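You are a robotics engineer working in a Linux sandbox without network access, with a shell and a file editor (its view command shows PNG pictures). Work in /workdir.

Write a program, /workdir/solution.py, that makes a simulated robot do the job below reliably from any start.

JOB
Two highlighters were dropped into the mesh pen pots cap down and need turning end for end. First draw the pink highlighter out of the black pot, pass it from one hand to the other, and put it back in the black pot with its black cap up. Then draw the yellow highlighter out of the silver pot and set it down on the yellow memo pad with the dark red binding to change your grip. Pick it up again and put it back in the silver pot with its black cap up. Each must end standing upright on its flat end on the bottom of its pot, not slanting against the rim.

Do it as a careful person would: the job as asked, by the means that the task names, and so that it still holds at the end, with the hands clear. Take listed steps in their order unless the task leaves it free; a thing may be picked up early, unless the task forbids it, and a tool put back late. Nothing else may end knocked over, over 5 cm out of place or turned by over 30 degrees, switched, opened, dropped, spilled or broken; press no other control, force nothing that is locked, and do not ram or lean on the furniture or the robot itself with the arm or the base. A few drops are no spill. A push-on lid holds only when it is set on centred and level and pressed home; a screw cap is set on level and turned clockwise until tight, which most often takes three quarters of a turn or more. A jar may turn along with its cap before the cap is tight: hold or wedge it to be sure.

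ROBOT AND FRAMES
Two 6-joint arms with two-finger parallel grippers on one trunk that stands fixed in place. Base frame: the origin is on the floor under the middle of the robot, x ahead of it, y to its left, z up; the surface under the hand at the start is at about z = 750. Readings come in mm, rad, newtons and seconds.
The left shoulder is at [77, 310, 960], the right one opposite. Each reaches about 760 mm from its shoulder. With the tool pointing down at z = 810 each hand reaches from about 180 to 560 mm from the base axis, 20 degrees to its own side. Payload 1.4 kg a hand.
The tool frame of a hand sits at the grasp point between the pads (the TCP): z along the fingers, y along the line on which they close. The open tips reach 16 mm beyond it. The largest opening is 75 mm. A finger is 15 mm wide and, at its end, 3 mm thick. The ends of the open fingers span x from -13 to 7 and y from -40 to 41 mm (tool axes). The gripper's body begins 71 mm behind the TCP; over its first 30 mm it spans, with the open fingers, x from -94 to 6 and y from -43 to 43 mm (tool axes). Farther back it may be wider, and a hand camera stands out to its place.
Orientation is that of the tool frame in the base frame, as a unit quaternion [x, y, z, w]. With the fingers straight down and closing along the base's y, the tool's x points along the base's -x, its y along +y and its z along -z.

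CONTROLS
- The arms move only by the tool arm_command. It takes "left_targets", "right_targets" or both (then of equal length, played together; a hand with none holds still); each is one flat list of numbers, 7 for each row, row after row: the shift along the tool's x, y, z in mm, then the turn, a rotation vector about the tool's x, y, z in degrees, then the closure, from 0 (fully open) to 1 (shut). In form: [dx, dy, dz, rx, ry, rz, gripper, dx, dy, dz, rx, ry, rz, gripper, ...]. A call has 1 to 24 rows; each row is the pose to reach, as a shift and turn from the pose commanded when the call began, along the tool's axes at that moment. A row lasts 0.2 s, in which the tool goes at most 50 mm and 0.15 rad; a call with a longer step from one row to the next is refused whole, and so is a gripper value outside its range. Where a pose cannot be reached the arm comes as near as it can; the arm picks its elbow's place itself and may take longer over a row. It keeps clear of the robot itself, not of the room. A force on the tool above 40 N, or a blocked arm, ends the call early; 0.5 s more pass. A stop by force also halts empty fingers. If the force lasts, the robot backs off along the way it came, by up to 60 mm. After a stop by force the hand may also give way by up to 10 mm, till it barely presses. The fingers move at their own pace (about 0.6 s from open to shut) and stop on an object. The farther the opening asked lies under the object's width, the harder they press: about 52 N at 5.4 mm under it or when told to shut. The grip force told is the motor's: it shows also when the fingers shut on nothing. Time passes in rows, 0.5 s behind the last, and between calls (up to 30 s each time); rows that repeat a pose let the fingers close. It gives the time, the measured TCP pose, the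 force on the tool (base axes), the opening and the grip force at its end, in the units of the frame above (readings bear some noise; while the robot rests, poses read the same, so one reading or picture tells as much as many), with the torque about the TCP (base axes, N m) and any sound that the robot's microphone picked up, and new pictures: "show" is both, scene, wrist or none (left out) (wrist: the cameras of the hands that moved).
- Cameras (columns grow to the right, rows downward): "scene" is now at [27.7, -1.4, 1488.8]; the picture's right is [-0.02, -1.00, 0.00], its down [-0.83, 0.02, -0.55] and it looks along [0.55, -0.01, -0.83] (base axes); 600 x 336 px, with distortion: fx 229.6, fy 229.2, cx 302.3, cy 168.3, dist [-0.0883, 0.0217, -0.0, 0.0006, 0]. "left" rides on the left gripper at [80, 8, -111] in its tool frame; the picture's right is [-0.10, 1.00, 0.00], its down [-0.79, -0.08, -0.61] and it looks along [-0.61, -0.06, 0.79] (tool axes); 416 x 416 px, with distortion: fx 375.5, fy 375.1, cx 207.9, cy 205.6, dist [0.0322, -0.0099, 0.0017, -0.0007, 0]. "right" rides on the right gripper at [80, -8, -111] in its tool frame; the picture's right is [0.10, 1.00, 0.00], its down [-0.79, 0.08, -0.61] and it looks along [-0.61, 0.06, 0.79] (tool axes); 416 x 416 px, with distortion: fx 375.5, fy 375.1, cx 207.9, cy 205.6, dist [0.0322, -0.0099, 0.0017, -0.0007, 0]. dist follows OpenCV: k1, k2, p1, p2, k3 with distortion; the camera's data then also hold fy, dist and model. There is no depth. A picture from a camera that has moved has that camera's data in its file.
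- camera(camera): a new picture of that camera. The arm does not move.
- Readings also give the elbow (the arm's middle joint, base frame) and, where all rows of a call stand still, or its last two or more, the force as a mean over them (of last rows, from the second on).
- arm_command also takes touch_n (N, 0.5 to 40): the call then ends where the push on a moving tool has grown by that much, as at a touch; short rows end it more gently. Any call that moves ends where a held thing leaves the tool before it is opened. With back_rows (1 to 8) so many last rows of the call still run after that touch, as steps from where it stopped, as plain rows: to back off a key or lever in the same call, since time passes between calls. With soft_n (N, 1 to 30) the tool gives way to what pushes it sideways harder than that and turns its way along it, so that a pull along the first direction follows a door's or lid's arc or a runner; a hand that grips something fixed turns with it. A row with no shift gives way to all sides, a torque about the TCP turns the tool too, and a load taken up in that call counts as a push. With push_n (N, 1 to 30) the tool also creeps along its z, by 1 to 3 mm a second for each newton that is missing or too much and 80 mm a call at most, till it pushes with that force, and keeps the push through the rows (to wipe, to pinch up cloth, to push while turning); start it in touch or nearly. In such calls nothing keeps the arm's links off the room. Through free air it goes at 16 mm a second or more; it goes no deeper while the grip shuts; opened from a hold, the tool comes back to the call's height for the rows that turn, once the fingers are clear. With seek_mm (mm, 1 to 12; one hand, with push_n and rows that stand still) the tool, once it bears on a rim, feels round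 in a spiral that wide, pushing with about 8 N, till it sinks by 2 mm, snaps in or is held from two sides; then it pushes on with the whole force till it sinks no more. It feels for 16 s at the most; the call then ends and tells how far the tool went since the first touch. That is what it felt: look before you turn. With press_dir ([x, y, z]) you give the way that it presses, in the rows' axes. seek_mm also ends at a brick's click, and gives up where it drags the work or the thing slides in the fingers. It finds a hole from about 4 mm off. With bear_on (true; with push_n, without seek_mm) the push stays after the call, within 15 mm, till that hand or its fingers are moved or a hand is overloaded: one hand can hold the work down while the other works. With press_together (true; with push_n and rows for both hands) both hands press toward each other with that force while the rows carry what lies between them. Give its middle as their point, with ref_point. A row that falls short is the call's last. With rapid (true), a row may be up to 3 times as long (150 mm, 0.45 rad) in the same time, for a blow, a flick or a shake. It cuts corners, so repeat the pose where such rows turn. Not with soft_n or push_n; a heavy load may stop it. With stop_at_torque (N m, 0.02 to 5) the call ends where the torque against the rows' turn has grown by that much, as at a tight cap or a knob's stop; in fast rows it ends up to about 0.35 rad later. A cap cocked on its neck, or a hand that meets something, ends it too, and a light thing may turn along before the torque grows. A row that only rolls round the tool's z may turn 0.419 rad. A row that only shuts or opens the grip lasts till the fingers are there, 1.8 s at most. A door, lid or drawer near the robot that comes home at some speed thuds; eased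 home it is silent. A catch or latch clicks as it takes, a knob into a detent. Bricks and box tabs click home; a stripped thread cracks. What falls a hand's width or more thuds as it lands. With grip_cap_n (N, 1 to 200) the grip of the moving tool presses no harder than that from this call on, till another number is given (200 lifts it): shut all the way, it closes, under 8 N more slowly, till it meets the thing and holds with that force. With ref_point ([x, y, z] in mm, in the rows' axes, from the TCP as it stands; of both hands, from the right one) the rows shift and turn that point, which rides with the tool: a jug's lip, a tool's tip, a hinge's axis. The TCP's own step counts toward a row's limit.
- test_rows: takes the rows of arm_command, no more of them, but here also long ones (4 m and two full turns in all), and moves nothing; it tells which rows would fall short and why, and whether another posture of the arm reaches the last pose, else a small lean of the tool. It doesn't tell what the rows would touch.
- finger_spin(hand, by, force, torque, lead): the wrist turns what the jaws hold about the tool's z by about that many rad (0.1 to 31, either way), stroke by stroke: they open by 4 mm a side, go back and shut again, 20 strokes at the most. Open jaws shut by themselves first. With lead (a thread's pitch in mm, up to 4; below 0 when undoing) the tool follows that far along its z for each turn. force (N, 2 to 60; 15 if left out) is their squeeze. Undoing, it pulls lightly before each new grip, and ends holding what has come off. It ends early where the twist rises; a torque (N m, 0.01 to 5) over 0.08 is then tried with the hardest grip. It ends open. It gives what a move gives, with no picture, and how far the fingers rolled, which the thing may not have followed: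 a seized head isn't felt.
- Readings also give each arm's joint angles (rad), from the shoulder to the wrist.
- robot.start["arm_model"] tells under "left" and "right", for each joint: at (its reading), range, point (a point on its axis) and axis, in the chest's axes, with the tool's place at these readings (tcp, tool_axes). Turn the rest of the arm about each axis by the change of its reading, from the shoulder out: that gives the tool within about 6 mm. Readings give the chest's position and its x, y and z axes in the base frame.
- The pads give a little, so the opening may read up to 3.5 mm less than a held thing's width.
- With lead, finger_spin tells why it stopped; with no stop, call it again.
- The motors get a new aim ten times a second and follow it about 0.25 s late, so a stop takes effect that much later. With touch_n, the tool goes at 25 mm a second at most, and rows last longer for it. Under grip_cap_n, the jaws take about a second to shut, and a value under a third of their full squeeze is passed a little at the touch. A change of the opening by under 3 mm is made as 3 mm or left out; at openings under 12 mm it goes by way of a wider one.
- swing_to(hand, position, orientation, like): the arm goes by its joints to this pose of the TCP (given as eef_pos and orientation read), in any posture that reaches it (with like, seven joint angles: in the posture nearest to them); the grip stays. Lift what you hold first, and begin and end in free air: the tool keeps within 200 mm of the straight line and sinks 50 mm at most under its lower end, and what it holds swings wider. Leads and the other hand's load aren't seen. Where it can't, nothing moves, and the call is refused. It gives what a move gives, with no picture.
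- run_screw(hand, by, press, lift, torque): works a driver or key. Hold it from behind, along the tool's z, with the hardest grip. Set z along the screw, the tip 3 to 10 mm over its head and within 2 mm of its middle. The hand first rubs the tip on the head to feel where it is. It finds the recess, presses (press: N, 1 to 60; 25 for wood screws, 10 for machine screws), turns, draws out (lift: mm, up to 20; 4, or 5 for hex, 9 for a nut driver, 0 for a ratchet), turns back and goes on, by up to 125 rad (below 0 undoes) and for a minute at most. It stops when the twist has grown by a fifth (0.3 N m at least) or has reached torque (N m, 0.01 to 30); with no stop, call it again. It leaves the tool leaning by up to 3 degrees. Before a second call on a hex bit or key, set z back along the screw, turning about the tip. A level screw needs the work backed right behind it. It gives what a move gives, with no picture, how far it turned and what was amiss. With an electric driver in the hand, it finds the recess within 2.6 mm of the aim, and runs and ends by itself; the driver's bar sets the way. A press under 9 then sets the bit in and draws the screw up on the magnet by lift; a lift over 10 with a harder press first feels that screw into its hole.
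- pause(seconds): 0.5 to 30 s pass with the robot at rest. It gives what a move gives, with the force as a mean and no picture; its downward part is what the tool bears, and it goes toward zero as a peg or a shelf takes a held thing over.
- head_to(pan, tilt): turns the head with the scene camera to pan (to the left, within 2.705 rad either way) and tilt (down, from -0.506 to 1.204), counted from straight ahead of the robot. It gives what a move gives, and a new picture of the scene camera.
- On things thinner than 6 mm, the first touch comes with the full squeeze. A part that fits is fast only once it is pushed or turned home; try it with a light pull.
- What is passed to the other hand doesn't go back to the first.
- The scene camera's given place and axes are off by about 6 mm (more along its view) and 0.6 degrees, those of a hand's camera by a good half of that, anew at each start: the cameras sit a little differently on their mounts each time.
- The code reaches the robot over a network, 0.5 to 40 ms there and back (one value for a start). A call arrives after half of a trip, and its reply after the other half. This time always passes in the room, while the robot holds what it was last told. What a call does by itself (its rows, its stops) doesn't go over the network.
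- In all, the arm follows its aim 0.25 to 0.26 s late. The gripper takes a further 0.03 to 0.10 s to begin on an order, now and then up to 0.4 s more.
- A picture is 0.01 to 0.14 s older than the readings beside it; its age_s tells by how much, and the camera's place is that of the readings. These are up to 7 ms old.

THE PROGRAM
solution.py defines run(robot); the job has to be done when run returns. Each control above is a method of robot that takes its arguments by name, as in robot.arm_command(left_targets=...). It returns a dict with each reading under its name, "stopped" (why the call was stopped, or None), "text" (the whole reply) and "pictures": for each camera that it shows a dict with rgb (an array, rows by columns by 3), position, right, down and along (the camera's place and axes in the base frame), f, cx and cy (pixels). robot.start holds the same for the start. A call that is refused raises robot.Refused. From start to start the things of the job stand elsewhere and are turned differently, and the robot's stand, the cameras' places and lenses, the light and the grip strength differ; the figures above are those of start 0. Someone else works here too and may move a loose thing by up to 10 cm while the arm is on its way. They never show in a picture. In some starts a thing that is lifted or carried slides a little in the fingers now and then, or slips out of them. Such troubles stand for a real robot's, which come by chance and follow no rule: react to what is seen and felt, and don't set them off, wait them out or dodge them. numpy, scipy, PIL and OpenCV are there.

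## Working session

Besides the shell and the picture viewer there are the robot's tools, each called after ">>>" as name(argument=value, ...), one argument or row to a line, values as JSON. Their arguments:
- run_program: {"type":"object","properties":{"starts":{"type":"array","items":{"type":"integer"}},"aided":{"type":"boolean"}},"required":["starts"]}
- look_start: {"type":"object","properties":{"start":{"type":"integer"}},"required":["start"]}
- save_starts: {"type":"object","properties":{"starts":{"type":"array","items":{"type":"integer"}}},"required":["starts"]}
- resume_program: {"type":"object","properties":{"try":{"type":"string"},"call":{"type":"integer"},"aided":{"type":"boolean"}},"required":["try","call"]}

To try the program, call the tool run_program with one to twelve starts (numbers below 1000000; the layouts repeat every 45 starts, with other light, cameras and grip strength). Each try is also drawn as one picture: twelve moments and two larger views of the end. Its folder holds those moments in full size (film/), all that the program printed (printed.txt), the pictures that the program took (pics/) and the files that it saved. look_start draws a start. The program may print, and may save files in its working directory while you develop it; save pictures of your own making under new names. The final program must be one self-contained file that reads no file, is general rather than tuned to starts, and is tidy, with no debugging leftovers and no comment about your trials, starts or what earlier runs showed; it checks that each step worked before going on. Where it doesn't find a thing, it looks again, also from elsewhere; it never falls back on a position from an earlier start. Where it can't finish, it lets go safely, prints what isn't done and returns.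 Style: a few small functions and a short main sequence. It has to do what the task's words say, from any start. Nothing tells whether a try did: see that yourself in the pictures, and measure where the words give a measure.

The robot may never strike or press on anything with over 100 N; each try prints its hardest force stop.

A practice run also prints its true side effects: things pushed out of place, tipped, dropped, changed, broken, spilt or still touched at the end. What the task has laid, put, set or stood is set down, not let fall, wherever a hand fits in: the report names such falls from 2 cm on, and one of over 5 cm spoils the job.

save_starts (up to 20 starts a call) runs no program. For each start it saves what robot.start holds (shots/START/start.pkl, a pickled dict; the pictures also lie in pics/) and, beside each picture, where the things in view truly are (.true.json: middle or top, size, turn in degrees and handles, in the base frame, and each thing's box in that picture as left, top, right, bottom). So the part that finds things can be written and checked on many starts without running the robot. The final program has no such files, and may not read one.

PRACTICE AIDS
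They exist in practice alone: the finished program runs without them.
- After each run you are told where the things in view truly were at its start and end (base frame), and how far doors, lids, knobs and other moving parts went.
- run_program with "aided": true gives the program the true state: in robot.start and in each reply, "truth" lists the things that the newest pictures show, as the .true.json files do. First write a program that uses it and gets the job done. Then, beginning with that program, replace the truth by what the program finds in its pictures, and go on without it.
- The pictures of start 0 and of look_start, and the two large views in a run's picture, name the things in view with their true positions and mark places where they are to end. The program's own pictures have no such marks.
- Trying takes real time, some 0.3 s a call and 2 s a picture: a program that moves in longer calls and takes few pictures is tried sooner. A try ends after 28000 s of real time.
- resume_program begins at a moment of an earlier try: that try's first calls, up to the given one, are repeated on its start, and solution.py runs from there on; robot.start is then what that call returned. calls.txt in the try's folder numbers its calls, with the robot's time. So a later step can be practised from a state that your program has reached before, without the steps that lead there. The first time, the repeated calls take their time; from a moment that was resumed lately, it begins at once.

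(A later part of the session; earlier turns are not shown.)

```bash
cd /workdir && cat dev/src/e_looking.py
```

```text
# ---------------------------------------------------------------- looking

DESK = grid(np.arange(170, 740, 5), np.arange(-440, 440, 5), [TABLE])
FLIP = rigid(PEN_LENGTH * Z, np.pi * X)
CLOSE_UP = (18, 12, 8, 5, 3, 2, 2)  # how many pixels to search for edges, step by step, in near views
BOX = grid([-1, 1], [-1, 1], [0, 1])
EXTENT = {"pad": BOX * [*PAD_HALF, PAD_TOP], **{pot: BOX * [36, 36, POT_RIM] for pot in POT_OF.values()},
          **{pen: BOX * [22, 22, PEN_LENGTH] for pen in POT_OF}}


def hide_arm(view, arm, within, margin):
    for centres, radii in arm.parts(arm.q, arm.gap):
        near = norm(centres - view.pose[:3, 3]) < within
        view.hide(centres[near], radii[near] + margin)


def snapshot(arm, target):
    """A view by a hand's camera, less what the arms cover of things as near as the target."""
    picture = arm.send([arm.aim], "wrist")["pictures"][arm.name]
    view = arm.camera.view(picture, arm.eye(arm.q))
    for centres, radii in arm.parts(arm.q, arm.gap)[:3]:
        view.hide(centres, radii)
    hide_arm(view, arm.other, norm(target - view.pose[:3, 3]), 2)
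    return view


def look_at(desk, arm, points, nearest=200, shun=lambda toward, q: 0):
    """Move a hand's camera to where it sees the points past its fingers, and take a view."""
    count, target = 4000, points.mean(0)
    rise, bearing = RANDOM.uniform(0.4, 1.4, count), RANDOM.uniform(0, 2 * np.pi, count)
    toward = np.c_[np.cos(rise) * np.cos(bearing), np.cos(rise) * np.sin(bearing), np.sin(rise)]
    distance = nearest + RANDOM.exponential(100, count)
    eyes = frame(target + along(distance, toward), -toward, RANDOM.normal(size=(count, 3)))
    eyes = eyes @ rigid(turn=along(RANDOM.uniform(-0.3, -0.05, count), X))
    local = apply(inverse(eyes), points)
    across, down = abs(local[..., 0] / local[..., 2]), local[..., 1] / local[..., 2]
    framed = (across < 0.48) & (down > -0.48) & ((down < -0.13) | (across < 0.22) & (down < 0.3))
    rays = np.linspace(target + 80 * toward, eyes[:, :3, 3], 8)
    blocked = np.min(list(desk.distances(rays, arm.other))[1:], (0, 1)) < 12
    tools = eyes @ inverse(arm.mount)
    q = arm.solve(tools)
    cost = desk.rate(arm, tools, WIDE, 30, arm.other) + 8 * (1 - framed.mean(1)) + 6 * blocked
    arm.opening = WIDE
    desk.travel(arm, tools[cheapest(cost + distance / 120 + 0.3 * norm(q - arm.q) + shun(toward, q), "get a view")])
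    return snapshot(arm, target)


def potted(desk, name, pen):
    return distance_to(POT_OF[name], desk.things[POT_OF[name]], pen_point(pen)) == 0


def lying(desk, middles, axes):
    """Poses of a pen that lies on the pad or the desk."""
    on_pad = distance_to("pad", desk.things["pad"], middles * [1, 1, 0] + TABLE * Z) == 0
    middles, axes = middles * [1, 1, 0] + along(TABLE + PEN_RADIUS + PAD_TOP * on_pad, Z), unit(axes * [1, 1, 0])
    return frame(middles - PEN_LENGTH / 2 * axes, axes, Z)


def at_rest(desk, name, pen):
    """A measured pose, set down on what the pen evidently rests on."""
    flat, axis = lying(desk, pen_point(pen), pen[:3, 2]), pen[:3, 2]
    if abs(axis[2]) < 2 * DEG and abs(pen_point(flat - pen)[2]) < 4:
        return flat
    lowest = pen_point(pen)[2] - PEN_LENGTH / 2 * abs(axis[2]) - 0.8 * PEN_RADIUS * norm(axis[:2])
    lift = TABLE + POT_FLOOR - lowest if potted(desk, name, pen) else 0
    return frame(pen[:3, 3] + np.clip(lift, -6, 6) * Z, axis, Z + X / 1e3)


def places(desk, name, view, near=DESK):
    """Poses in which a thing may rest: on these points of the desk or, for a pen, in its pot."""
    if name == "pad":
        return (rigid(showing(view, name, near + PAD_TOP * Z) - PAD_TOP * Z)[:, None] @ spins(36)).reshape(-1, 4, 4)
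    if name not in POT_OF:
        return rigid(near)
    axes = circle(48)
    middles = showing(view, name, near + 12 * Z)[:, None] + (PEN_LENGTH - PEN_BARREL) / 2 * axes
    feet = grid(*[np.linspace(-27, 27, 9)] * 2, [POT_FLOOR + 2])
    feet = feet[norm(feet[:, :2]) < 29][:, None]
    leaning, upright = frame(feet, 28.5 * axes + POT_RIM * Z - feet), rigid(feet - 2 * Z)
    potted = desk.things[POT_OF[name]] @ np.concatenate([leaning, upright], 1).reshape(-1, 4, 4)
    return np.r_[potted, potted @ FLIP, lying(desk, middles, axes).reshape(-1, 4, 4)]


def matches(views, name, poses, least):
    """The poses that fit the colours in the views well enough: the best first, and no two alike."""
    score = scores(views, name, poses) if len(poses) else np.zeros(1)
    ends = apply(poses, along([0, PEN_LENGTH], Z))
    while score.max() > least:
        best = score.argmax()
        yield poses[best]
        score[norm(ends - ends[best]).max(1) < 12] = 0


def best_match(views, name, poses, least):
    return next(matches(views, name, poses, least), None)


def around(point, radius):
    return DESK[norm((DESK - point)[:, :2]) < radius]


def sight(desk, arm, view, name):
    """Measure the pad or a pot in a hand's view, and calibrate the arms anew with it."""
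    pose = best_match([view], name, places(desk, name, view, around(desk.things[name][:3, 3], 140)), 0.3)
    if pose is None:
        return False
    pose, share = fit([view], name, pose, pose, 15, 4 * DEG, (14, 10, 7, 5, 3, 2, 2))
    if share < 0.4:
        return False
    desk.sightings.append((name, arm, arm.q, inverse(view.pose) @ pose))
    desk.calibrate()
    view.pose = arm.eye(arm.q)
    return True


def inspect(desk, arm, name):
    """Measure the pad or a pot from a posture unlike those before."""
    before = [q for _, looker, q, _ in desk.sightings if looker is arm] or [arm.q + 9]
    view = look_at(desk, arm, apply(desk.things[name], EXTENT[name]), 280,
                   lambda toward, q: 6 * np.exp(-cdist(q, before).min(1)))
    return sight(desk, arm, view, name)


def inspect_pen(desk, arm, name):
    """Measure a pen that rests somewhere, and what it rests on, from two sides."""
    def shun(toward, q):
        axis = pen[:3, 2]
        twins = sum((unit(np.cross(toward, axis)) @ unit(np.cross(view.pose[:3, 3] - pen_point(pen), axis))) ** 2 for view in views)
        return 6 * np.clip(twins, 0.4, 1) + 3 * (toward @ axis) ** 2 + 6 * (0.75 - toward[:, 2]).clip(0)

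    views, pot = [], POT_OF[name]
    for _ in range(2):
        pen = desk.things[name]
        inside = potted(desk, name, pen)
        points = np.r_[apply(pen, EXTENT[name]), apply(desk.things[pot], EXTENT[pot])[:8 * inside]]
        views.insert(0, look_at(desk, arm, points, 220, shun))
        if inside and not sight(desk, arm, views[0], pot):
            return False
        starts = islice(matches(views, name, places(desk, name, views[0], around(pen_point(pen), 160)), 0.25), 6)
        fits = [fit(views, name, start, rigid(pen_point(start)), np.array([4, 4, 0.5]), 4 * DEG) for start in starts]
        if not fits:
            return False
        desk.things[name] = pen = max(fits, key=lambda result: result[1])[0]
    pen, share = fit(views, name, at_rest(desk, name, pen), rigid(pen_point(pen)), np.array([3, 3, 0.5]), 4 * DEG)
    desk.things[name] = at_rest(desk, name, pen)
    return share > 0.4


def head_view(desk, pan, tilt):
    for arm in desk.arms:
        desk.park(arm)
    picture = desk.robot.head_to(pan=pan, tilt=tilt)["pictures"]["scene"]
    view = desk.camera.view(picture, camera_pose(picture))
    for arm in desk.arms:
        hide_arm(view, arm, FAR, 12)
    return view


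def wide_views(desk):
    """Views of the whole desk: by the head, then by the hands that are free."""
    for pan, tilt in ((0.1, 1.0), (0.5, 0.85), (-0.3, 1.15)):
        yield head_view(desk, pan, tilt)
    for spot in grid([330, 540], [-220, 20, 260], [TABLE]):
        yield look_at(desk, free_arm(desk, spot), spot + BOX * [110, 110, 0], 330)


def free_arm(desk, point):
    """The nearer of the empty hands, with the other one out of its way."""
    arm = min(desk.arms, key=lambda arm: (arm.held is not None, -arm.side * point[1]))
    desk.park(arm.other)
    return arm


def locate(desk, name):
    """Measure a thing where it was last, or else search the desk for it."""
    def confirmed():
        arm = free_arm(desk, desk.things[name][:3, 3])
        return inspect_pen(desk, arm, name) if name in POT_OF else inspect(desk, arm, name)

    if name in desk.things and confirmed():
        return
    for view in wide_views(desk):
        if name in POT_OF:
            guess(desk, view, POT_OF[name])
        if guess(desk, view, name) and confirmed():
            return
    raise Setback(f"no sign of: {name}")


def guess(desk, view, name):
    pose = best_match([view], name, places(desk, name, view), 0.25 if name in POT_OF else 0.5)
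    if pose is not None and (name not in desk.things or name in POT_OF or norm((desk.things[name] - pose)[:3, 3]) > 30):
        desk.things[name] = pose
    return pose is not None


def watch_resting(view, name, pen, pinch):
    """Correct the pose of a resting pen, across the line of sight of the hand that reaches for it."""
    sight_line = frame(pinch, pinch - view.pose[:3, 3], pen[:3, 2])
    shifts = grid(np.linspace(-6, 6, 5), np.linspace(-10, 10, 21), [0])
    poses = rigid(shifts @ sight_line[:3, :3].T) @ pen
    score = scores([view], name, poses) - 0.005 * norm(shifts)
    seen, share = fit([view], name, poses[score.argmax()], sight_line, np.array([3, 2, 0.3]), 0.3 * DEG, CLOSE_UP)
    rival = best_match([view], name, rigid(grid(*[np.linspace(-100, 100, 51)] * 2, [0])) @ pen, -1)
    rival, rival_share = fit([view], name, rival, rigid(pinch), np.array([10, 10, 0.3]), 0.3 * DEG, CLOSE_UP)
    if score.max() < 0.08 or rival_share > share + 0.08 and norm(pen_point(rival - seen)) > 20:
        raise Setback(f"the {name} pen is not where it was")
    return seen if share > 0.08 else pen


def watch_held(holder, name, lookers):
    """The pose of a held pen, as the first of these hands sees it."""
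    views = [snapshot(arm, pen_point(holder.pose() @ holder.held)) for arm in lookers]
    pen, grip = holder.pose() @ holder.held, holder.pose() @ rigid(8 * Z)
    changes = grid(np.linspace(-50, 50, 41) * DEG, np.linspace(-24, 24, 17), [-3, 0, 3])
    poses = grip @ rigid(along(changes[:, 2], Y), along(changes[:, 0], Y)) @ inverse(grip) @ pen @ rigid(along(changes[:, 1], Z))
    slid = poses[np.argmax(scores(views, name, poses) - abs(changes) @ [0.1, 0.002, 0.005])]
    fits = [fit(views, name, start, grip, np.array([3, 1.5, 3]), np.array([1.5, 3, 1.5]) * DEG, CLOSE_UP) for start in (pen, slid)]
    pen, share = fits[int(fits[1][1] > fits[0][1] + 0.06)]
    if share < 0.12:
        raise Setback(f"the {name} pen does not show in the hand")
    held = inverse(holder.pose()) @ pen
    holder.held = frame(held[:3, 3], held[:3, 2], np.cross(Y, held[:3, 2]))
    return pen


def find_camera(arm, pictures):
    """Correct the place of a hand's camera by where the open fingers show in its pictures."""
    view = View(pictures[0].lens, arm.mount, np.mean([view.image for view in pictures], 0))
    fingers, share = fit([view], "fingers", np.eye(4), np.eye(4), 4, 0.3 * DEG, (24, 16, 10, 6, 3, 2, 2))
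    if share > 0.5:
        arm.mount = inverse(fingers) @ arm.mount


def survey(desk):
    """Find everything roughly, then calibrate each arm by looking at it from several postures."""
    for view in wide_views(desk):
        if all([name in desk.things or guess(desk, view, name) for name in ("pad", *POT_OF.values())]):
            break
    else:
        raise Setback("the pad and the pots were not all found")
    for name in POT_OF:
        desk.things[name] = desk.things[POT_OF[name]] @ rigid(POT_FLOOR * Z)
        guess(desk, view, name)
    for arm in desk.arms:
        taken = sum(looker is arm for _, looker, _, _ in desk.sightings)
        for name in ("pad", "pad", "silver pot", "pad", "black pot", "pad")[min(taken, 5):]:
            desk.park(arm.other)
            if not (inspect(desk, arm, name) or inspect(desk, arm, name)):
                locate(desk, name)
        find_camera(arm, arm.camera.views)
        desk.calibrate()
    desk.floor = TABLE
    return True
```

```bash
cd /workdir && cat dev/src/f_steps.py dev/src/g_main.py
```

```text
# ---------------------------------------------------------------- steps

def grip_choices():
    """Poses of a pen in the tool's axes, for grips at either end, and a cost for each."""
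    grips, costs = [], []
    for angle, depth in grid([-75, -60, -45, -20, 0, 20, 40, 60, 75, 90, 105], [4, 11]):
        free, pinch = np.sin(angle * DEG) * X + np.cos(angle * DEG) * Z, np.array([1, 0, depth])
        for origin, axis in ((pinch - 10 * free, free), (pinch + (PEN_LENGTH - 13) * free, -free)):
            grips.append(frame(origin, axis, np.cross(Y, axis)))
            costs.append(0.15 * (depth - 4) + 1.5 * (angle < -30))
    return np.array(grips), np.array(costs)


GRIPS, GRIP_COSTS = grip_choices()
RAISES = np.array([0, 1, 2, 4, 7, 11])  # how far short of its support a pen may have to be let go
OVER_PAD, OVER_POT = 70 * Z, 112 * Z  # from where a pen is lowered


def by_cap(grips):
    return norm(grips[..., :3, 3]) > PEN_LENGTH / 2


def way_out(pen):
    """The lift that takes a pen out of a pot without dragging on the wall or the rim."""
    return 115 * unit(Z + 0.7 * pen[2, 2] * pen[:3, 2])


def stand_options(desk, arm, name, grips):
    """For each grip: poses of the pen upright in its pot, free end down, and their costs."""
    pot = POT_OF[name]
    pens = desk.homes.get(pot, desk.things[pot]) @ rigid(POT_FLOOR * Z) @ spins(36)
    pens = np.where(by_cap(grips)[:, None, None, None], pens, pens @ FLIP)
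    return pens, desk.rate_visits(arm, pens @ inverse(grips)[:, None], OVER_POT)


def stand_cost(desk, arm, name):
    return np.where(by_cap(GRIPS), stand_options(desk, arm, name, GRIPS)[1].min(1), np.inf)


def finish_cost(desk, arm, name):
    """For each grip by this arm: the cost of standing the pen, directly or by way of the other hand."""
    if name in desk.takers:
        return stand_cost(desk, arm, name) + (0 if arm is desk.takers[name] else np.inf)
    passing = (GRIP_COSTS + stand_cost(desk, arm.other, name)).min() + 10 * by_cap(GRIPS)
    return passing if name == "pink" else np.where(by_cap(GRIPS), stand_cost(desk, arm, name), passing + 12)


def lay_options(desk, arm, name, grips):
    """For each grip: poses of the pen on the pad, and their costs, with that of going on from there."""
    pad, spots, axes = desk.things["pad"], grid([-22, 0, 22], [-40, 0, 40], [0])[:, None], circle(24)
    pens = lying(desk, apply(pad, spots), axes @ pad[:3, :3].T).reshape(-1, 1, 4, 4) @ spins(2)
    overhang = (abs(spots) + PEN_LENGTH / 2 * abs(axes) - [*PAD_HALF, 0]).clip(0).sum(-1)
    regrip = 50
    for taker in desk.arms:
        for grip, cost in zip(GRIPS, GRIP_COSTS + finish_cost(desk, taker, name)):
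            if np.isfinite(cost):
                regrip = np.minimum(regrip, cost + desk.rate_visits(taker, pens @ inverse(grip), 115 * Z).min(1))
    onward = regrip + (norm(spots) / 40 + overhang / 15).ravel()
    cost = desk.rate_visits(arm, pens @ inverse(grips)[:, None, None], OVER_PAD) + onward[:, None]
    return np.tile(pens.reshape(-1, 4, 4), (len(grips), 1, 1, 1)), cost.reshape(len(grips), -1)


def onward_cost(desk, arm, name, pen):
    """For each grip by this arm: the cost of all that follows the pick."""
    finish = finish_cost(desk, arm, name)
    if arm is not desk.takers.get(name, arm) or name == "pink" and potted(desk, name, pen) and name not in desk.takers:
        return finish
    lay = lay_options(desk, arm, name, GRIPS)[1].min(1)
    return lay if name == "yellow" and not desk.laid else np.minimum(finish, lay + 20)


def plan_pick(desk, name):
    """Costs by arm, grip and turn about the pen, and the pen's poses for those turns."""
    pen = desk.things.pop(name)
    onward = [onward_cost(desk, arm, name, pen) + GRIP_COSTS for arm in desk.arms]
    desk.things[name], pens = pen, pen @ spins(36)
    tools = pens @ inverse(GRIPS)[:, None]
    # The fingers should close on a level line, and the camera should see the grip over the rim.
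    below_rim = (TABLE + POT_RIM + 10 - (tools @ desk.arms[0].mount)[..., 2, 3]).clip(0)
    awkward = 4 * abs(tools[..., 2, 1]) + below_rim / 50
    return np.array([desk.rate_visits(arm, tools, way_out(pen)) + cost[:, None] + awkward
                     for arm, cost in zip(desk.arms, onward)]), pens


def carry_pot(desk, arm, name, goal):
    """Carry a pen's pot by its rim to another place."""
    pot, lift = POT_OF[name], rigid(14 * Z)
    locate(desk, pot)
    start = desk.things.pop(pot)
    shift, radial = rigid(goal[:3, 3] - start[:3, 3]), np.tile(circle(24), (2, 1))
    rim = frame(start[:3, 3] + POT_WALL * radial + (POT_RIM - 9) * Z, -Z, np.cross(Z, radial) * np.repeat([1, -1], 24)[:, None])
    tools = rim @ rigid(turn=along(np.linspace(-30, 45, 6) * DEG, Y))[:, None] @ rigid(-8 * Z)
    cost = desk.rate_visits(arm, tools, 14 * Z, 26) + 0.2 * abs(np.arange(6) - 3)[:, None]
    desk.things.pop(name, None)
    cost += desk.rate_visits(arm, shift @ tools, 14 * Z, 26)
    desk.things[pot] = start
    tool = tools[cheapest(cost, f"carry the {pot}")]
    desk.park(arm.other)
    desk.travel(arm, tool @ rigid(-STANDOFF * Z))
    if not sight(desk, arm, snapshot(arm, start[:3, 3]), pot) or norm(desk.things[pot][:3, 3] - start[:3, 3]) > 6:
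        raise Setback(f"the {pot} is not where it was")
    arm.opening, arm.retreat = 26, arm.pose()
    arm.glide(tool @ rigid(-25 * Z))
    arm.glide(tool, 10, 1.5)
    arm.grip(SHUT)
    for stop in (lift @ tool, lift @ shift @ tool, shift @ tool):
        arm.retreat = stop @ rigid(-STANDOFF * Z)
        arm.glide(stop, 8, 2)
    desk.things[pot] = goal
    arm.let_go(26)
    locate(desk, pot)


def fetch_pot(desk, name):
    """Bring a pot nearer to the arm that cannot reach it."""
    pot = POT_OF[name]
    here = desk.things[pot]
    far = max(desk.arms, key=lambda arm: -arm.side * here[1, 3])
    reach = norm(np.r_[here[None, :3, 3], DESK][:, :2] - [60, 300 * far.side])
    way = np.linspace(here[:3, 3], DESK, 10)
    free = (reach[1:] < min(reach[0] - 45, 690)) & (distance_to("pad", desk.things["pad"], DESK) > POT_RADIUS + 6)
    for other in set(POT_OF.values()) - {pot}:
        free &= distance_to(other, desk.things[other], way).min(0) > POT_RADIUS + 25
    goal = DESK[cheapest(np.where(free, norm(DESK - here[:3, 3]), np.inf), f"bring the {pot} nearer")]
    desk.homes.setdefault(pot, here)
    carry_pot(desk, far.other, name, rigid(goal))


def return_pot(desk, arm, name):
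    pot = POT_OF[name]
    carry_pot(desk, arm, name, desk.homes[pot])
    if norm(desk.things[pot][:3, 3] - desk.homes[pot][:3, 3]) < 25:
        del desk.homes[pot]


def close_on(desk, arm, pen, grip, observe):
    """Reach for a pen along the fingers, correcting the way by what is seen, and grip it."""
    arm.opening = AJAR
    desk.travel(arm, pen @ inverse(grip) @ rigid(-STANDOFF * Z))
    arm.retreat = arm.pose()
    for distance, tolerance in ((30, 3), (0, 1.5), (0, 1.3)):
        seen = observe()
        pen = frame(seen[:3, 3], seen[:3, 2], pen[:3, 0])
        arm.glide(pen @ inverse(grip) @ rigid(-distance * Z), 12, tolerance)
    arm.grip(SHUT)
    if abs(arm.gap - 2 * PEN_RADIUS + 1.5) > 3.5:
        arm.shunned.append(arm.q)
        raise Setback(f"the {arm.name} hand missed the pen")
    arm.held, arm.retreat = grip, None


def pick(desk, name):
    def observe():
        pinch = (pens[turn] @ inverse(GRIPS[grip]))[:3, 3]
        desk.things[name] = watch_resting(snapshot(arm, pinch), name, desk.things[name], pinch)
        return desk.things[name]

    cost, pens = plan_pick(desk, name)
    if np.isinf(cost).all() and name == "pink" and name not in desk.takers and potted(desk, name, pens[0]):
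        return fetch_pot(desk, name)
    which, grip, turn = cheapest(cost, f"grip the {name} pen")
    arm = desk.arms[which]
    desk.park(arm.other)
    close_on(desk, arm, pens[turn], GRIPS[grip], observe)
    arm.retreat = rigid(way_out(desk.things.pop(name))) @ arm.pose()
    arm.withdraw()


def plan_handover(desk, giver, name):
    """Where the giver holds the pen out, and the pen's pose and grip for the other hand."""
    taker = giver.other
    grip_cost = GRIP_COSTS + stand_cost(desk, taker, name).clip(None, 30)
    grip_cost[by_cap(GRIPS) == by_cap(giver.held)] = np.inf
    grips = np.argsort(grip_cost)[:3]
    middles = RANDOM.uniform([330, -100, 890], [480, 150, 990], (400, 3))
    pens = (frame(middles, RANDOM.normal(size=(400, 3))) @ rigid(-PEN_LENGTH / 2 * Z))[:, None] @ spins(12)
    offers, takes = pens @ inverse(giver.held), pens[:, None] @ inverse(GRIPS[grips])[:, None]
    give, take = desk.rate_visits(giver, offers, -30 * Z), desk.rate_visits(taker, takes, -30 * Z) + grip_cost[grips, None]
    total = give.min(1) + take.min((1, 2)) + middles[:, 2] / 200
    plans = []
    for k in np.argsort(total)[:min(40, np.isfinite(total).sum())]:
        offer, (grip, turn) = offers[k, give[k].argmin()], cheapest(take[k], "take the pen")
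        (a, a_radii), (b, b_radii) = [arm.spheres(arm.solve(tool @ rigid(along([0, -STANDOFF], Z))), AJAR)
                                      for arm, tool in ((giver, offer), (taker, takes[k, grip, turn]))]
        apart = min((distance_to_spheres(centres, a_radii, b) - b_radii).min() for centres in a)
        plans.append((total[k] + np.exp((50 - apart) / 10), offer, pens[k, turn], GRIPS[grips[grip]]))
    return plans[cheapest([plan[0] for plan in plans], "pass the pen")[0]][1:]


def hand_over(desk, giver, name):
    taker = giver.other
    offer, pen, grip = plan_handover(desk, giver, name)
    desk.park(taker)
    desk.travel(giver, offer)
    close_on(desk, taker, pen, grip, lambda: watch_held(giver, name, [taker, giver]))
    desk.takers[name] = taker
    giver.let_go(AJAR + 10)
    desk.park(giver)


def lower(desk, arm, name, pen, hover, lookers):
    """Bring the held pen down from above into this pose, however it sits in the fingers."""
    def goal():
        tools = rigid(along(RAISES, Z)) @ pen @ inverse(arm.held)
        return tools[cheapest(desk.rate(arm, tools) + RAISES, f"set the {name} pen down")]

    watch_held(arm, name, lookers)
    arm.retreat = rigid(hover) @ goal()
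    arm.glide(arm.retreat, 20, 5)
    for _ in range(3):
        tool = goal()
        arm.glide(rigid(8 * Z) @ tool, 20, 2)
        watch_held(arm, name, lookers)
        if norm(between(tool, goal())[3:]) < 2 * DEG:
            break
    arm.glide(goal(), 2, 1.3)
    desk.things[name] = arm.pose() @ arm.held


def lay(desk, arm, name, pen):
    desk.park(arm.other)
    desk.travel(arm, rigid(OVER_PAD) @ pen @ inverse(arm.held))
    lower(desk, arm, name, pen, OVER_PAD, [arm])
    arm.let_go(21, AJAR)
    desk.put_on_pad = True


def stand(desk, arm, name, pen):
    """Stand the held pen in its pot, while the other hand watches from the side."""
    pot, helper, tool = POT_OF[name], arm.other, pen @ inverse(arm.held)
    planned_for = desk.things[pot]
    desk.park(helper)
    desk.travel(arm, rigid(OVER_POT) @ tool)
    arm.claims = list(arm.solve(np.array([tool, tool @ rigid(-STANDOFF * Z)])))
    points = np.r_[apply(planned_for, EXTENT[pot]), apply(rigid(OVER_POT) @ pen, EXTENT[name] * [0.5, 0.5, 0.8])]
    view = look_at(desk, helper, points, 240, lambda toward, q: 5 * (1 - abs(toward @ tool[:3, 1])))
    if not sight(desk, helper, view, pot):
        helper.shunned.append(helper.q)
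        locate(desk, pot)
        raise Setback(f"the {pot} was not in sight")
    shift = (desk.things[pot] - planned_for)[:3, 3]
    if norm(shift) > 15:
        raise Setback(f"the {pot} has been moved")
    lower(desk, arm, name, rigid(shift) @ pen, OVER_POT, [arm, helper])
    arm.let_go(AJAR + 15)


def put_aside(desk, arm):
    """Let go of a pen as low over a free part of the desk as the hand can bring it."""
    axes = unit(RANDOM.normal(size=(4000, 3)) * [1, 1, 0.4])
    feet = RANDOM.choice(DESK[(DESK[:, 0] > 280) & (DESK[:, 0] < 500) & (abs(DESK[:, 1]) < 220)], len(axes)) + PEN_RADIUS * Z
    pens = frame(feet + along(PEN_LENGTH * (axes[:, 2] < 0), -axes), axes, RANDOM.normal(size=axes.shape))
    tools, middles = pens @ inverse(arm.held), pen_point(pens)
    crowding = sum((90 - distance_to(name, pose, middles)).clip(0) for name, pose in desk.things.items())
    tool = tools[cheapest(desk.rate_visits(arm, tools, OVER_PAD) + middles[:, 2] + crowding, "let go")]
    desk.park(arm.other)
    desk.travel(arm, rigid(OVER_PAD) @ tool)
    arm.glide(tool, 8)
    arm.let_go(AJAR)


def may_stand(desk, name):
    return name in desk.takers if name == "pink" else desk.laid


def go_on(desk, arm, name):
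    """Take the next step with a held pen: stand it, pass it, lay it down or else put it back."""
    pot, held = POT_OF[name], arm.held[None]
    if pot in desk.homes:
        return return_pot(desk, arm.other, name)
    (upright, standing), (flat, laying) = stand_options(desk, arm, name, held), lay_options(desk, arm, name, held)
    can_stand = by_cap(arm.held) and np.isfinite(standing).any()
    passing = name == "pink" or desk.laid and not by_cap(arm.held)
    if may_stand(desk, name) and can_stand:
        stand(desk, arm, name, upright[0, standing.argmin()])
    elif passing and name not in desk.takers and np.isfinite(stand_cost(desk, arm.other, name)).any():
        hand_over(desk, arm, name)
    elif np.isfinite(laying).any():
        lay(desk, arm, name, flat[0, laying.argmin()])
    elif np.isfinite(standing).any():
        stand(desk, arm, name, upright[0, standing.argmin()])
    else:
        put_aside(desk, arm)


# ---------------------------------------------------------------- the job

def stands(desk, name):
    return desk.things[name][2, 2] > np.cos(4 * DEG) and potted(desk, name, desk.things[name])


def on_pad(desk, pen):
    return distance_to("pad", desk.things["pad"], pen_point(pen)) < PEN_RADIUS + 2


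def recover(desk):
    """Take the hands out of tight places."""
    for arm in desk.arms:
        arm.claims = []
        with suppress(Setback):
            if arm.retreat is not None and arm.held is None:
                arm.grip(max(arm.opening, 26))
            arm.withdraw()


def persist(desk, rounds, step, *args):
    """Repeat a step, whatever setbacks it meets, until it says that its work is done; give the count."""
    for count in range(rounds):
        try:
            if step(desk, *args):
                return count
        except Setback as why:
            print(f"Setback: {why}")
            recover(desk)
    raise Setback("there were too many setbacks")


def advance(desk, name):
    """Take the next step with a pen; True once it is seen standing cap up in its pot."""
    for arm in desk.arms:
        if arm.held is not None:
            go_on(desk, arm, name)
            return False
    if desk.put_on_pad:
        locate(desk, "pad")
    locate(desk, name)
    if desk.put_on_pad and name == "yellow":
        desk.laid |= on_pad(desk, desk.things[name])
    desk.put_on_pad = False
    if may_stand(desk, name) and stands(desk, name):
        return True
    pick(desk, name)
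    return False


def run(robot):
    desk, undone = Desk(robot), set(POT_OF)
    try:
        persist(desk, 5, survey)
        # Work on one pen can upset the other, so the job ends only on a pen that needs nothing more.
        for name in list(POT_OF) * 3:
            undone.add(name)
            steps = persist(desk, 30, advance, name)
            undone.remove(name)
            if steps == 0:
                break
        print("Both highlighters stand cap up in their pots.")
    except Setback as why:
        print(f"Stopped, as {why}. Not turned over: the {' and the '.join(sorted(undone))} highlighter.")
    for arm in desk.arms:
        with suppress(Setback):
            if arm.held is not None:
                put_aside(desk, arm)
            desk.park(arm)
```

>>> run_program(
  starts=[2,3,8,10,12,13,14,15],
)

```text
start 2: the program ran to its end; ended at 292 s after 212 calls; force stops 0; side effects: none; picture: runs/016_start2/film.png
truly, at the start (base frame, mm): highlighter middle [530.0, 238.0, 816.0], turned -49.0 degrees; pen pot top [523.0, 232.0, 754.0], turned -49.0 degrees; highlighter middle [498.0, -18.0, 815.0], turned 58.0 degrees; memo pad middle [356.0, 133.0, 754.0], turned 157.0 degrees; pen pot spare top [504.0, -24.0, 754.0], turned -133.0 degrees; pen pot middle [523.0, 232.0, 799.0], turned -49.0 degrees; highlighter cap middle [512.0, 221.0, 773.0], turned -49.0 degrees; pen pot middle [504.0, -24.0, 799.0], turned -133.0 degrees; highlighter cap middle [517.0, -35.0, 773.0], turned 58.0 degrees; artificial flower bunch middle [307.0, 561.0, 852.0], turned 4.0 degrees; ballpoint cap middle [541.0, 509.0, 865.0], turned 90.0 degrees; marker cap middle [442.0, 565.0, 862.0], turned 83.0 degrees; marker cap middle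 [456.0, 565.0, 862.0], turned 90.0 degrees; blue-capped marker middle [456.0, 546.0, 814.0], turned 90.0 degrees; ballpoint cap middle [541.0, 545.0, 862.0], turned 89.0 degrees; flower pot middle [323.0, 578.0, 781.0], turned 4.0 degrees
truly, at the end (base frame, mm): highlighter middle [521.0, 230.0, 815.0], turned 83.0 degrees; pen pot top [522.0, 231.0, 754.0], turned -50.0 degrees; highlighter middle [502.0, -25.0, 815.0], turned -15.0 degrees; memo pad middle [356.0, 133.0, 754.0], turned 157.0 degrees; pen pot spare top [504.0, -24.0, 754.0], turned -132.0 degrees; artificial flower bunch middle [307.0, 561.0, 852.0], turned 4.0 degrees; marker cap middle [442.0, 565.0, 862.0], turned 83.0 degrees; marker cap middle [456.0, 565.0, 862.0], turned 90.0 degrees; highlighter cap middle [521.0, 230.0, 864.0], turned 83.0 degrees; blue-capped marker middle [456.0, 546.0, 814.0], turned 90.0 degrees; flower pot middle [323.0, 578.0, 781.0], turned 4.0 degrees; pen pot middle [522.0, 231.0, 799.0], turned -50.0 degrees; pen stand middle [500.0, 559.0, 791.0], turned 0.0 degrees; tumbler middle [575.0, -600.0, 795.0], turned 0.0 degrees; highlighter cap middle [502.0, -25.0, 864.0], turned -15.0 degrees
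[210] Both highlighters stand cap up in their pots.

start 3: the program ran to its end; ended at 309 s after 225 calls; force stops 0; side effects: none; picture: runs/016_start3/film.png
truly, at the start (base frame, mm): highlighter middle [611.0, 228.0, 816.0], turned -12.0 degrees; highlighter middle [552.0, -6.0, 815.0], turned -74.0 degrees; memo pad middle [397.0, 25.0, 754.0], turned 139.0 degrees; pen pot spare top [544.0, -7.0, 754.0], turned 95.0 degrees; highlighter cap middle [527.0, -9.0, 773.0], turned -74.0 degrees; pen pot middle [544.0, -7.0, 799.0], turned 95.0 degrees; pen pot middle [609.0, 219.0, 799.0], turned -12.0 degrees; highlighter cap middle [606.0, 204.0, 773.0], turned -12.0 degrees; artificial flower bunch middle [357.0, 561.0, 852.0], turned 4.0 degrees
truly, at the end (base frame, mm): highlighter middle [613.0, 214.0, 815.0], turned 179.0 degrees; pen pot top [608.0, 219.0, 754.0], turned -12.0 degrees; highlighter middle [543.0, -6.0, 815.0], turned 25.0 degrees; memo pad middle [397.0, 25.0, 754.0], turned 140.0 degrees; pen pot spare top [544.0, -7.0, 754.0], turned 95.0 degrees; artificial flower bunch middle [357.0, 561.0, 852.0], turned 4.0 degrees; marker cap middle [492.0, 565.0, 862.0], turned 83.0 degrees; marker cap middle [506.0, 565.0, 862.0], turned 90.0 degrees; flower pot middle [373.0, 578.0, 781.0], turned 4.0 degrees; ballpoint cap middle [591.0, 509.0, 865.0], turned 90.0 degrees; red-capped marker middle [504.0, 588.0, 814.0], turned 180.0 degrees; ballpoint cap middle [611.0, 509.0, 865.0], turned 22.0 degrees; highlighter cap middle [613.0, 214.0, 864.0], turned 179.0 degrees; pen stand middle [550.0, 559.0, 791.0], turned 0.0 degrees; pen pot middle [608.0, 219.0, 799.0], turned -12.0 degrees
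[40] Setback: the right arm finds no clear way
[223] Both highlighters stand cap up in their pots.

start 8: the program ran to its end; ended at 418 s after 349 calls; force stops 0; side effects: pen pot was pushed out of place; picture: runs/016_start8/film.png
truly, at the start (base frame, mm): highlighter middle [610.0, 258.0, 816.0], turned -163.0 degrees; pen pot top [607.0, 267.0, 754.0], turned -162.0 degrees; highlighter middle [554.0, 3.0, 815.0], turned -19.0 degrees; memo pad middle [457.0, 166.0, 754.0], turned -89.0 degrees; pen pot spare top [550.0, -4.0, 754.0], turned 151.0 degrees; artificial flower bunch middle [357.0, 561.0, 852.0], turned 4.0 degrees; pen pot middle [550.0, -4.0, 799.0], turned 151.0 degrees; highlighter cap middle [542.0, -19.0, 773.0], turned -19.0 degrees; marker cap middle [492.0, 565.0, 862.0], turned 83.0 degrees; pen pot middle [607.0, 267.0, 799.0], turned -162.0 degrees; marker cap middle [506.0, 565.0, 862.0], turned 90.0 degrees; highlighter cap middle [602.0, 282.0, 773.0], turned -163.0 degrees; flower pot middle [373.0, 578.0, 781.0], turned 4.0 degrees; marker cap middle [503.0, 607.0, 861.0], turned 180.0 degrees; red-capped marker middle [504.0, 588.0, 814.0], turned 180.0 degrees
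truly, at the end (base frame, mm): highlighter middle [637.0, 271.0, 815.0], turned 124.0 degrees; pen pot top [638.0, 271.0, 754.0], turned 22.0 degrees; highlighter middle [551.0, -8.0, 815.0], turned 17.0 degrees; memo pad middle [457.0, 166.0, 754.0], turned -89.0 degrees; artificial flower bunch middle [357.0, 561.0, 852.0], turned 4.0 degrees; flower pot middle [373.0, 578.0, 781.0], turned 4.0 degrees; marker cap middle [503.0, 607.0, 861.0], turned 180.0 degrees; ballpoint cap middle [591.0, 509.0, 865.0], turned 90.0 degrees; ballpoint cap middle [611.0, 509.0, 865.0], turned 22.0 degrees; ballpoint cap middle [591.0, 545.0, 862.0], turned 89.0 degrees; ballpoint cap middle [614.0, 545.0, 862.0], turned 8.0 degrees; highlighter cap middle [637.0, 271.0, 864.0], turned 124.0 degrees; pen stand middle [550.0, 559.0, 791.0], turned 0.0 degrees; pen pot middle [638.0, 271.0, 799.0], turned 22.0 degrees
[26] Setback: the left arm finds no clear way
[115] Setback: the black pot has been moved
[152] Setback: the yellow pen is not where it was
[224] Setback: no sign of: pad
[267] Setback: the left arm finds no clear way
[286] Setback: the left arm finds no clear way
[347] Both highlighters stand cap up in their pots.

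start 10: the program ran to its end; ended at 291 s after 207 calls; force stops 0; side effects: none; picture: runs/016_start10/film.png
truly, at the start (base frame, mm): highlighter middle [482.0, 191.0, 816.0], turned -111.0 degrees; pen pot top [473.0, 194.0, 754.0], turned -110.0 degrees; highlighter middle [450.0, -138.0, 815.0], turned -169.0 degrees; memo pad middle [508.0, 18.0, 754.0], turned -4.0 degrees; artificial flower bunch middle [307.0, 511.0, 852.0], turned 4.0 degrees; marker cap middle [442.0, 515.0, 862.0], turned 83.0 degrees; flower pot middle [323.0, 528.0, 781.0], turned 4.0 degrees; marker cap middle [456.0, 515.0, 862.0], turned 90.0 degrees; pen pot middle [450.0, -130.0, 799.0], turned 0.0 degrees; marker cap middle [453.0, 557.0, 861.0], turned 180.0 degrees; black-capped marker middle [443.0, 496.0, 814.0], turned 83.0 degrees; highlighter cap middle [450.0, -113.0, 773.0], turned -169.0 degrees; blue-capped marker middle [456.0, 496.0, 814.0], turned 90.0 degrees; red-capped marker middle [454.0, 538.0, 814.0], turned 180.0 degrees; ballpoint cap middle [541.0, 459.0, 865.0], turned 90.0 degrees; ballpoint cap middle [541.0, 495.0, 862.0], turned 89.0 degrees
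truly, at the end (base frame, mm): highlighter middle [472.0, 196.0, 815.0], turned 91.0 degrees; pen pot top [473.0, 194.0, 754.0], turned -109.0 degrees; highlighter middle [448.0, -128.0, 815.0], turned -26.0 degrees; memo pad middle [508.0, 18.0, 754.0], turned -4.0 degrees; artificial flower bunch middle [307.0, 511.0, 852.0], turned 4.0 degrees; marker cap middle [442.0, 515.0, 862.0], turned 83.0 degrees; marker cap middle [456.0, 515.0, 862.0], turned 90.0 degrees; marker cap middle [453.0, 557.0, 861.0], turned 180.0 degrees; black-capped marker middle [443.0, 496.0, 814.0], turned 83.0 degrees; ballpoint cap middle [541.0, 459.0, 865.0], turned 90.0 degrees; highlighter cap middle [472.0, 196.0, 864.0], turned 91.0 degrees; blue-capped marker middle [456.0, 496.0, 814.0], turned 90.0 degrees; flower pot middle [323.0, 528.0, 781.0], turned 4.0 degrees; ballpoint cap middle [541.0, 495.0, 862.0], turned 89.0 degrees; ballpoint cap middle [561.0, 459.0, 865.0], turned 22.0 degrees; red-capped marker middle [454.0, 538.0, 814.0], turned 180.0 degrees
[205] Both highlighters stand cap up in their pots.

start 12: the program ran to its end; ended at 283 s after 221 calls; force stops 0; side effects: none; picture: runs/016_start12/film.png
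truly, at the start (base frame, mm): highlighter middle [550.0, 257.0, 816.0], turned -56.0 degrees; pen pot top [543.0, 252.0, 754.0], turned -56.0 degrees; highlighter middle [500.0, -88.0, 815.0], turned -169.0 degrees; memo pad middle [382.0, 143.0, 754.0], turned -177.0 degrees; pen pot spare top [500.0, -80.0, 754.0], turned 0.0 degrees; pen pot middle [500.0, -80.0, 799.0], turned 0.0 degrees; pen pot middle [543.0, 252.0, 799.0], turned -56.0 degrees; highlighter cap middle [530.0, 243.0, 773.0], turned -56.0 degrees; highlighter cap middle [500.0, -63.0, 773.0], turned -169.0 degrees; artificial flower bunch middle [357.0, 561.0, 852.0], turned 4.0 degrees; marker cap middle [492.0, 565.0, 862.0], turned 83.0 degrees; marker cap middle [506.0, 565.0, 862.0], turned 90.0 degrees; flower pot middle [373.0, 578.0, 781.0], turned 4.0 degrees; blue-capped marker middle [506.0, 546.0, 814.0], turned 90.0 degrees; ballpoint cap middle [591.0, 509.0, 865.0], turned 90.0 degrees; ballpoint cap middle [611.0, 509.0, 865.0], turned 22.0 degrees
truly, at the end (base frame, mm): highlighter middle [543.0, 250.0, 815.0], turned 81.0 degrees; pen pot top [543.0, 251.0, 754.0], turned -57.0 degrees; highlighter middle [501.0, -80.0, 815.0], turned 75.0 degrees; memo pad middle [382.0, 143.0, 754.0], turned -177.0 degrees; artificial flower bunch middle [357.0, 561.0, 852.0], turned 4.0 degrees; highlighter cap middle [543.0, 250.0, 864.0], turned 81.0 degrees; marker cap middle [492.0, 565.0, 862.0], turned 83.0 degrees; marker cap middle [506.0, 565.0, 862.0], turned 90.0 degrees; flower pot middle [373.0, 578.0, 781.0], turned 4.0 degrees; ballpoint cap middle [591.0, 509.0, 865.0], turned 90.0 degrees; pen pot middle [543.0, 251.0, 799.0], turned -57.0 degrees; ballpoint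 cap middle [611.0, 509.0, 865.0], turned 22.0 degrees; red-capped marker middle [504.0, 588.0, 814.0], turned 180.0 degrees; pen stand middle [550.0, 559.0, 791.0], turned 0.0 degrees; highlighter cap middle [501.0, -80.0, 864.0], turned 75.0 degrees; pen pot middle [500.0, -80.0, 799.0], turned 0.0 degrees
[21] Setback: the left arm finds no clear way
[219] Both highlighters stand cap up in their pots.

start 13: the program ran to its end; ended at 289 s after 210 calls; force stops 0; side effects: none; picture: runs/016_start13/film.png
truly, at the start (base frame, mm): highlighter middle [502.0, 81.0, 816.0], turned -92.0 degrees; pen pot top [493.0, 81.0, 754.0], turned -92.0 degrees; highlighter middle [461.0, -142.0, 815.0], turned -164.0 degrees; memo pad middle [332.0, 132.0, 754.0], turned 51.0 degrees; pen pot spare top [460.0, -134.0, 754.0], turned 5.0 degrees; pen pot middle [460.0, -134.0, 799.0], turned 5.0 degrees; highlighter cap middle [458.0, -117.0, 773.0], turned -164.0 degrees; pen pot middle [493.0, 81.0, 799.0], turned -92.0 degrees; highlighter cap middle [477.0, 81.0, 773.0], turned -92.0 degrees; artificial flower bunch middle [307.0, 511.0, 852.0], turned 4.0 degrees; ballpoint cap middle [541.0, 459.0, 865.0], turned 90.0 degrees; marker cap middle [442.0, 515.0, 862.0], turned 83.0 degrees; marker cap middle [456.0, 515.0, 862.0], turned 90.0 degrees; black-capped marker middle [443.0, 496.0, 814.0], turned 83.0 degrees; blue-capped marker middle [456.0, 496.0, 814.0], turned 90.0 degrees; ballpoint cap middle [561.0, 459.0, 865.0], turned 22.0 degrees
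truly, at the end (base frame, mm): highlighter middle [489.0, 80.0, 815.0], turned 80.0 degrees; pen pot top [493.0, 81.0, 754.0], turned -92.0 degrees; highlighter middle [462.0, -135.0, 815.0], turned 4.0 degrees; memo pad middle [332.0, 132.0, 754.0], turned 51.0 degrees; pen pot spare top [460.0, -134.0, 754.0], turned 5.0 degrees; artificial flower bunch middle [307.0, 511.0, 852.0], turned 4.0 degrees; marker cap middle [442.0, 515.0, 862.0], turned 83.0 degrees; marker cap middle [456.0, 515.0, 862.0], turned 90.0 degrees; ballpoint cap middle [541.0, 459.0, 865.0], turned 90.0 degrees; marker cap middle [453.0, 557.0, 861.0], turned 180.0 degrees; blue-capped marker middle [456.0, 496.0, 814.0], turned 90.0 degrees; flower pot middle [323.0, 528.0, 781.0], turned 4.0 degrees; red-capped marker middle [454.0, 538.0, 814.0], turned 180.0 degrees; pen stand middle [500.0, 509.0, 791.0], turned 0.0 degrees; highlighter cap middle [462.0, -135.0, 864.0], turned 4.0 degrees; highlighter cap middle [489.0, 80.0, 864.0], turned 80.0 degrees
[208] Both highlighters stand cap up in their pots.

start 14: the program ran to its end; ended at 344 s after 258 calls; force stops 0; side effects: none; picture: runs/016_start14/film.png
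truly, at the start (base frame, mm): highlighter middle [447.0, 46.0, 816.0], turned 60.0 degrees; pen pot top [455.0, 42.0, 754.0], turned 61.0 degrees; highlighter middle [405.0, -137.0, 815.0], turned 138.0 degrees; memo pad middle [263.0, 41.0, 754.0], turned 83.0 degrees; pen pot spare top [412.0, -132.0, 754.0], turned -53.0 degrees; artificial flower bunch middle [257.0, 461.0, 852.0], turned 4.0 degrees; marker cap middle [392.0, 465.0, 862.0], turned 83.0 degrees; marker cap middle [406.0, 465.0, 862.0], turned 90.0 degrees; marker cap middle [403.0, 507.0, 861.0], turned 180.0 degrees; flower pot middle [273.0, 478.0, 781.0], turned 4.0 degrees; black-capped marker middle [393.0, 446.0, 814.0], turned 83.0 degrees; blue-capped marker middle [406.0, 446.0, 814.0], turned 90.0 degrees; red-capped marker middle [404.0, 488.0, 814.0], turned 180.0 degrees; pen pot middle [412.0, -132.0, 799.0], turned -53.0 degrees; ballpoint cap middle [491.0, 445.0, 862.0], turned 89.0 degrees; ballpoint cap middle [491.0, 409.0, 865.0], turned 90.0 degrees
truly, at the end (base frame, mm): highlighter middle [458.0, 33.0, 815.0], turned 24.0 degrees; pen pot top [457.0, 31.0, 754.0], turned 65.0 degrees; highlighter middle [410.0, -133.0, 815.0], turned -165.0 degrees; memo pad middle [263.0, 41.0, 754.0], turned 83.0 degrees; pen pot spare top [412.0, -132.0, 754.0], turned -53.0 degrees; artificial flower bunch middle [257.0, 461.0, 852.0], turned 4.0 degrees; marker cap middle [392.0, 465.0, 862.0], turned 83.0 degrees; marker cap middle [406.0, 465.0, 862.0], turned 90.0 degrees; marker cap middle [403.0, 507.0, 861.0], turned 180.0 degrees; ballpoint cap middle [491.0, 409.0, 865.0], turned 90.0 degrees; black-capped marker middle [393.0, 446.0, 814.0], turned 83.0 degrees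; ballpoint cap middle [491.0, 445.0, 862.0], turned 89.0 degrees; blue-capped marker middle [406.0, 446.0, 814.0], turned 90.0 degrees; ballpoint cap middle [511.0, 409.0, 865.0], turned 22.0 degrees; red-capped marker middle [404.0, 488.0, 814.0], turned 180.0 degrees; ballpoint cap middle [514.0, 445.0, 862.0], turned 8.0 degrees
[48] Setback: the right arm finds no clear way
[224] Setback: the silver pot was not in sight
[256] Both highlighters stand cap up in their pots.

start 15: the program ran to its end; ended at 332 s after 264 calls; force stops 0; side effects: none; picture: runs/016_start15/film.png
truly, at the start (base frame, mm): highlighter middle [546.0, 105.0, 816.0], turned -148.0 degrees; pen pot top [541.0, 113.0, 754.0], turned -148.0 degrees; highlighter middle [530.0, -43.0, 815.0], turned -35.0 degrees; memo pad middle [389.0, 131.0, 754.0], turned -96.0 degrees; pen pot middle [524.0, -49.0, 799.0], turned 135.0 degrees; highlighter cap middle [512.0, -61.0, 773.0], turned -35.0 degrees; pen pot middle [541.0, 113.0, 799.0], turned -148.0 degrees; highlighter cap middle [532.0, 126.0, 773.0], turned -148.0 degrees; artificial flower bunch middle [357.0, 561.0, 852.0], turned 4.0 degrees
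truly, at the end (base frame, mm): highlighter middle [538.0, 113.0, 815.0], turned 47.0 degrees; pen pot top [541.0, 113.0, 754.0], turned -148.0 degrees; highlighter middle [523.0, -51.0, 815.0], turned -15.0 degrees; memo pad middle [389.0, 131.0, 754.0], turned -97.0 degrees; pen pot spare top [524.0, -49.0, 754.0], turned 135.0 degrees; artificial flower bunch middle [357.0, 561.0, 852.0], turned 4.0 degrees; marker cap middle [492.0, 565.0, 862.0], turned 83.0 degrees; marker cap middle [506.0, 565.0, 862.0], turned 90.0 degrees; flower pot middle [373.0, 578.0, 781.0], turned 4.0 degrees; marker cap middle [503.0, 607.0, 861.0], turned 180.0 degrees; ballpoint cap middle [591.0, 509.0, 865.0], turned 90.0 degrees; ballpoint cap middle [611.0, 509.0, 865.0], turned 22.0 degrees; red-capped marker middle [504.0, 588.0, 814.0], turned 180.0 degrees; highlighter cap middle [538.0, 113.0, 864.0], turned 47.0 degrees; pen stand middle [550.0, 559.0, 791.0], turned 0.0 degrees; pen pot middle [541.0, 113.0, 799.0], turned -148.0 degrees
[23] Setback: the left arm finds no clear way
[139] Setback: the yellow pen is not where it was
[210] Setback: no sign of: pad
[262] Both highlighters stand cap up in their pots.
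```

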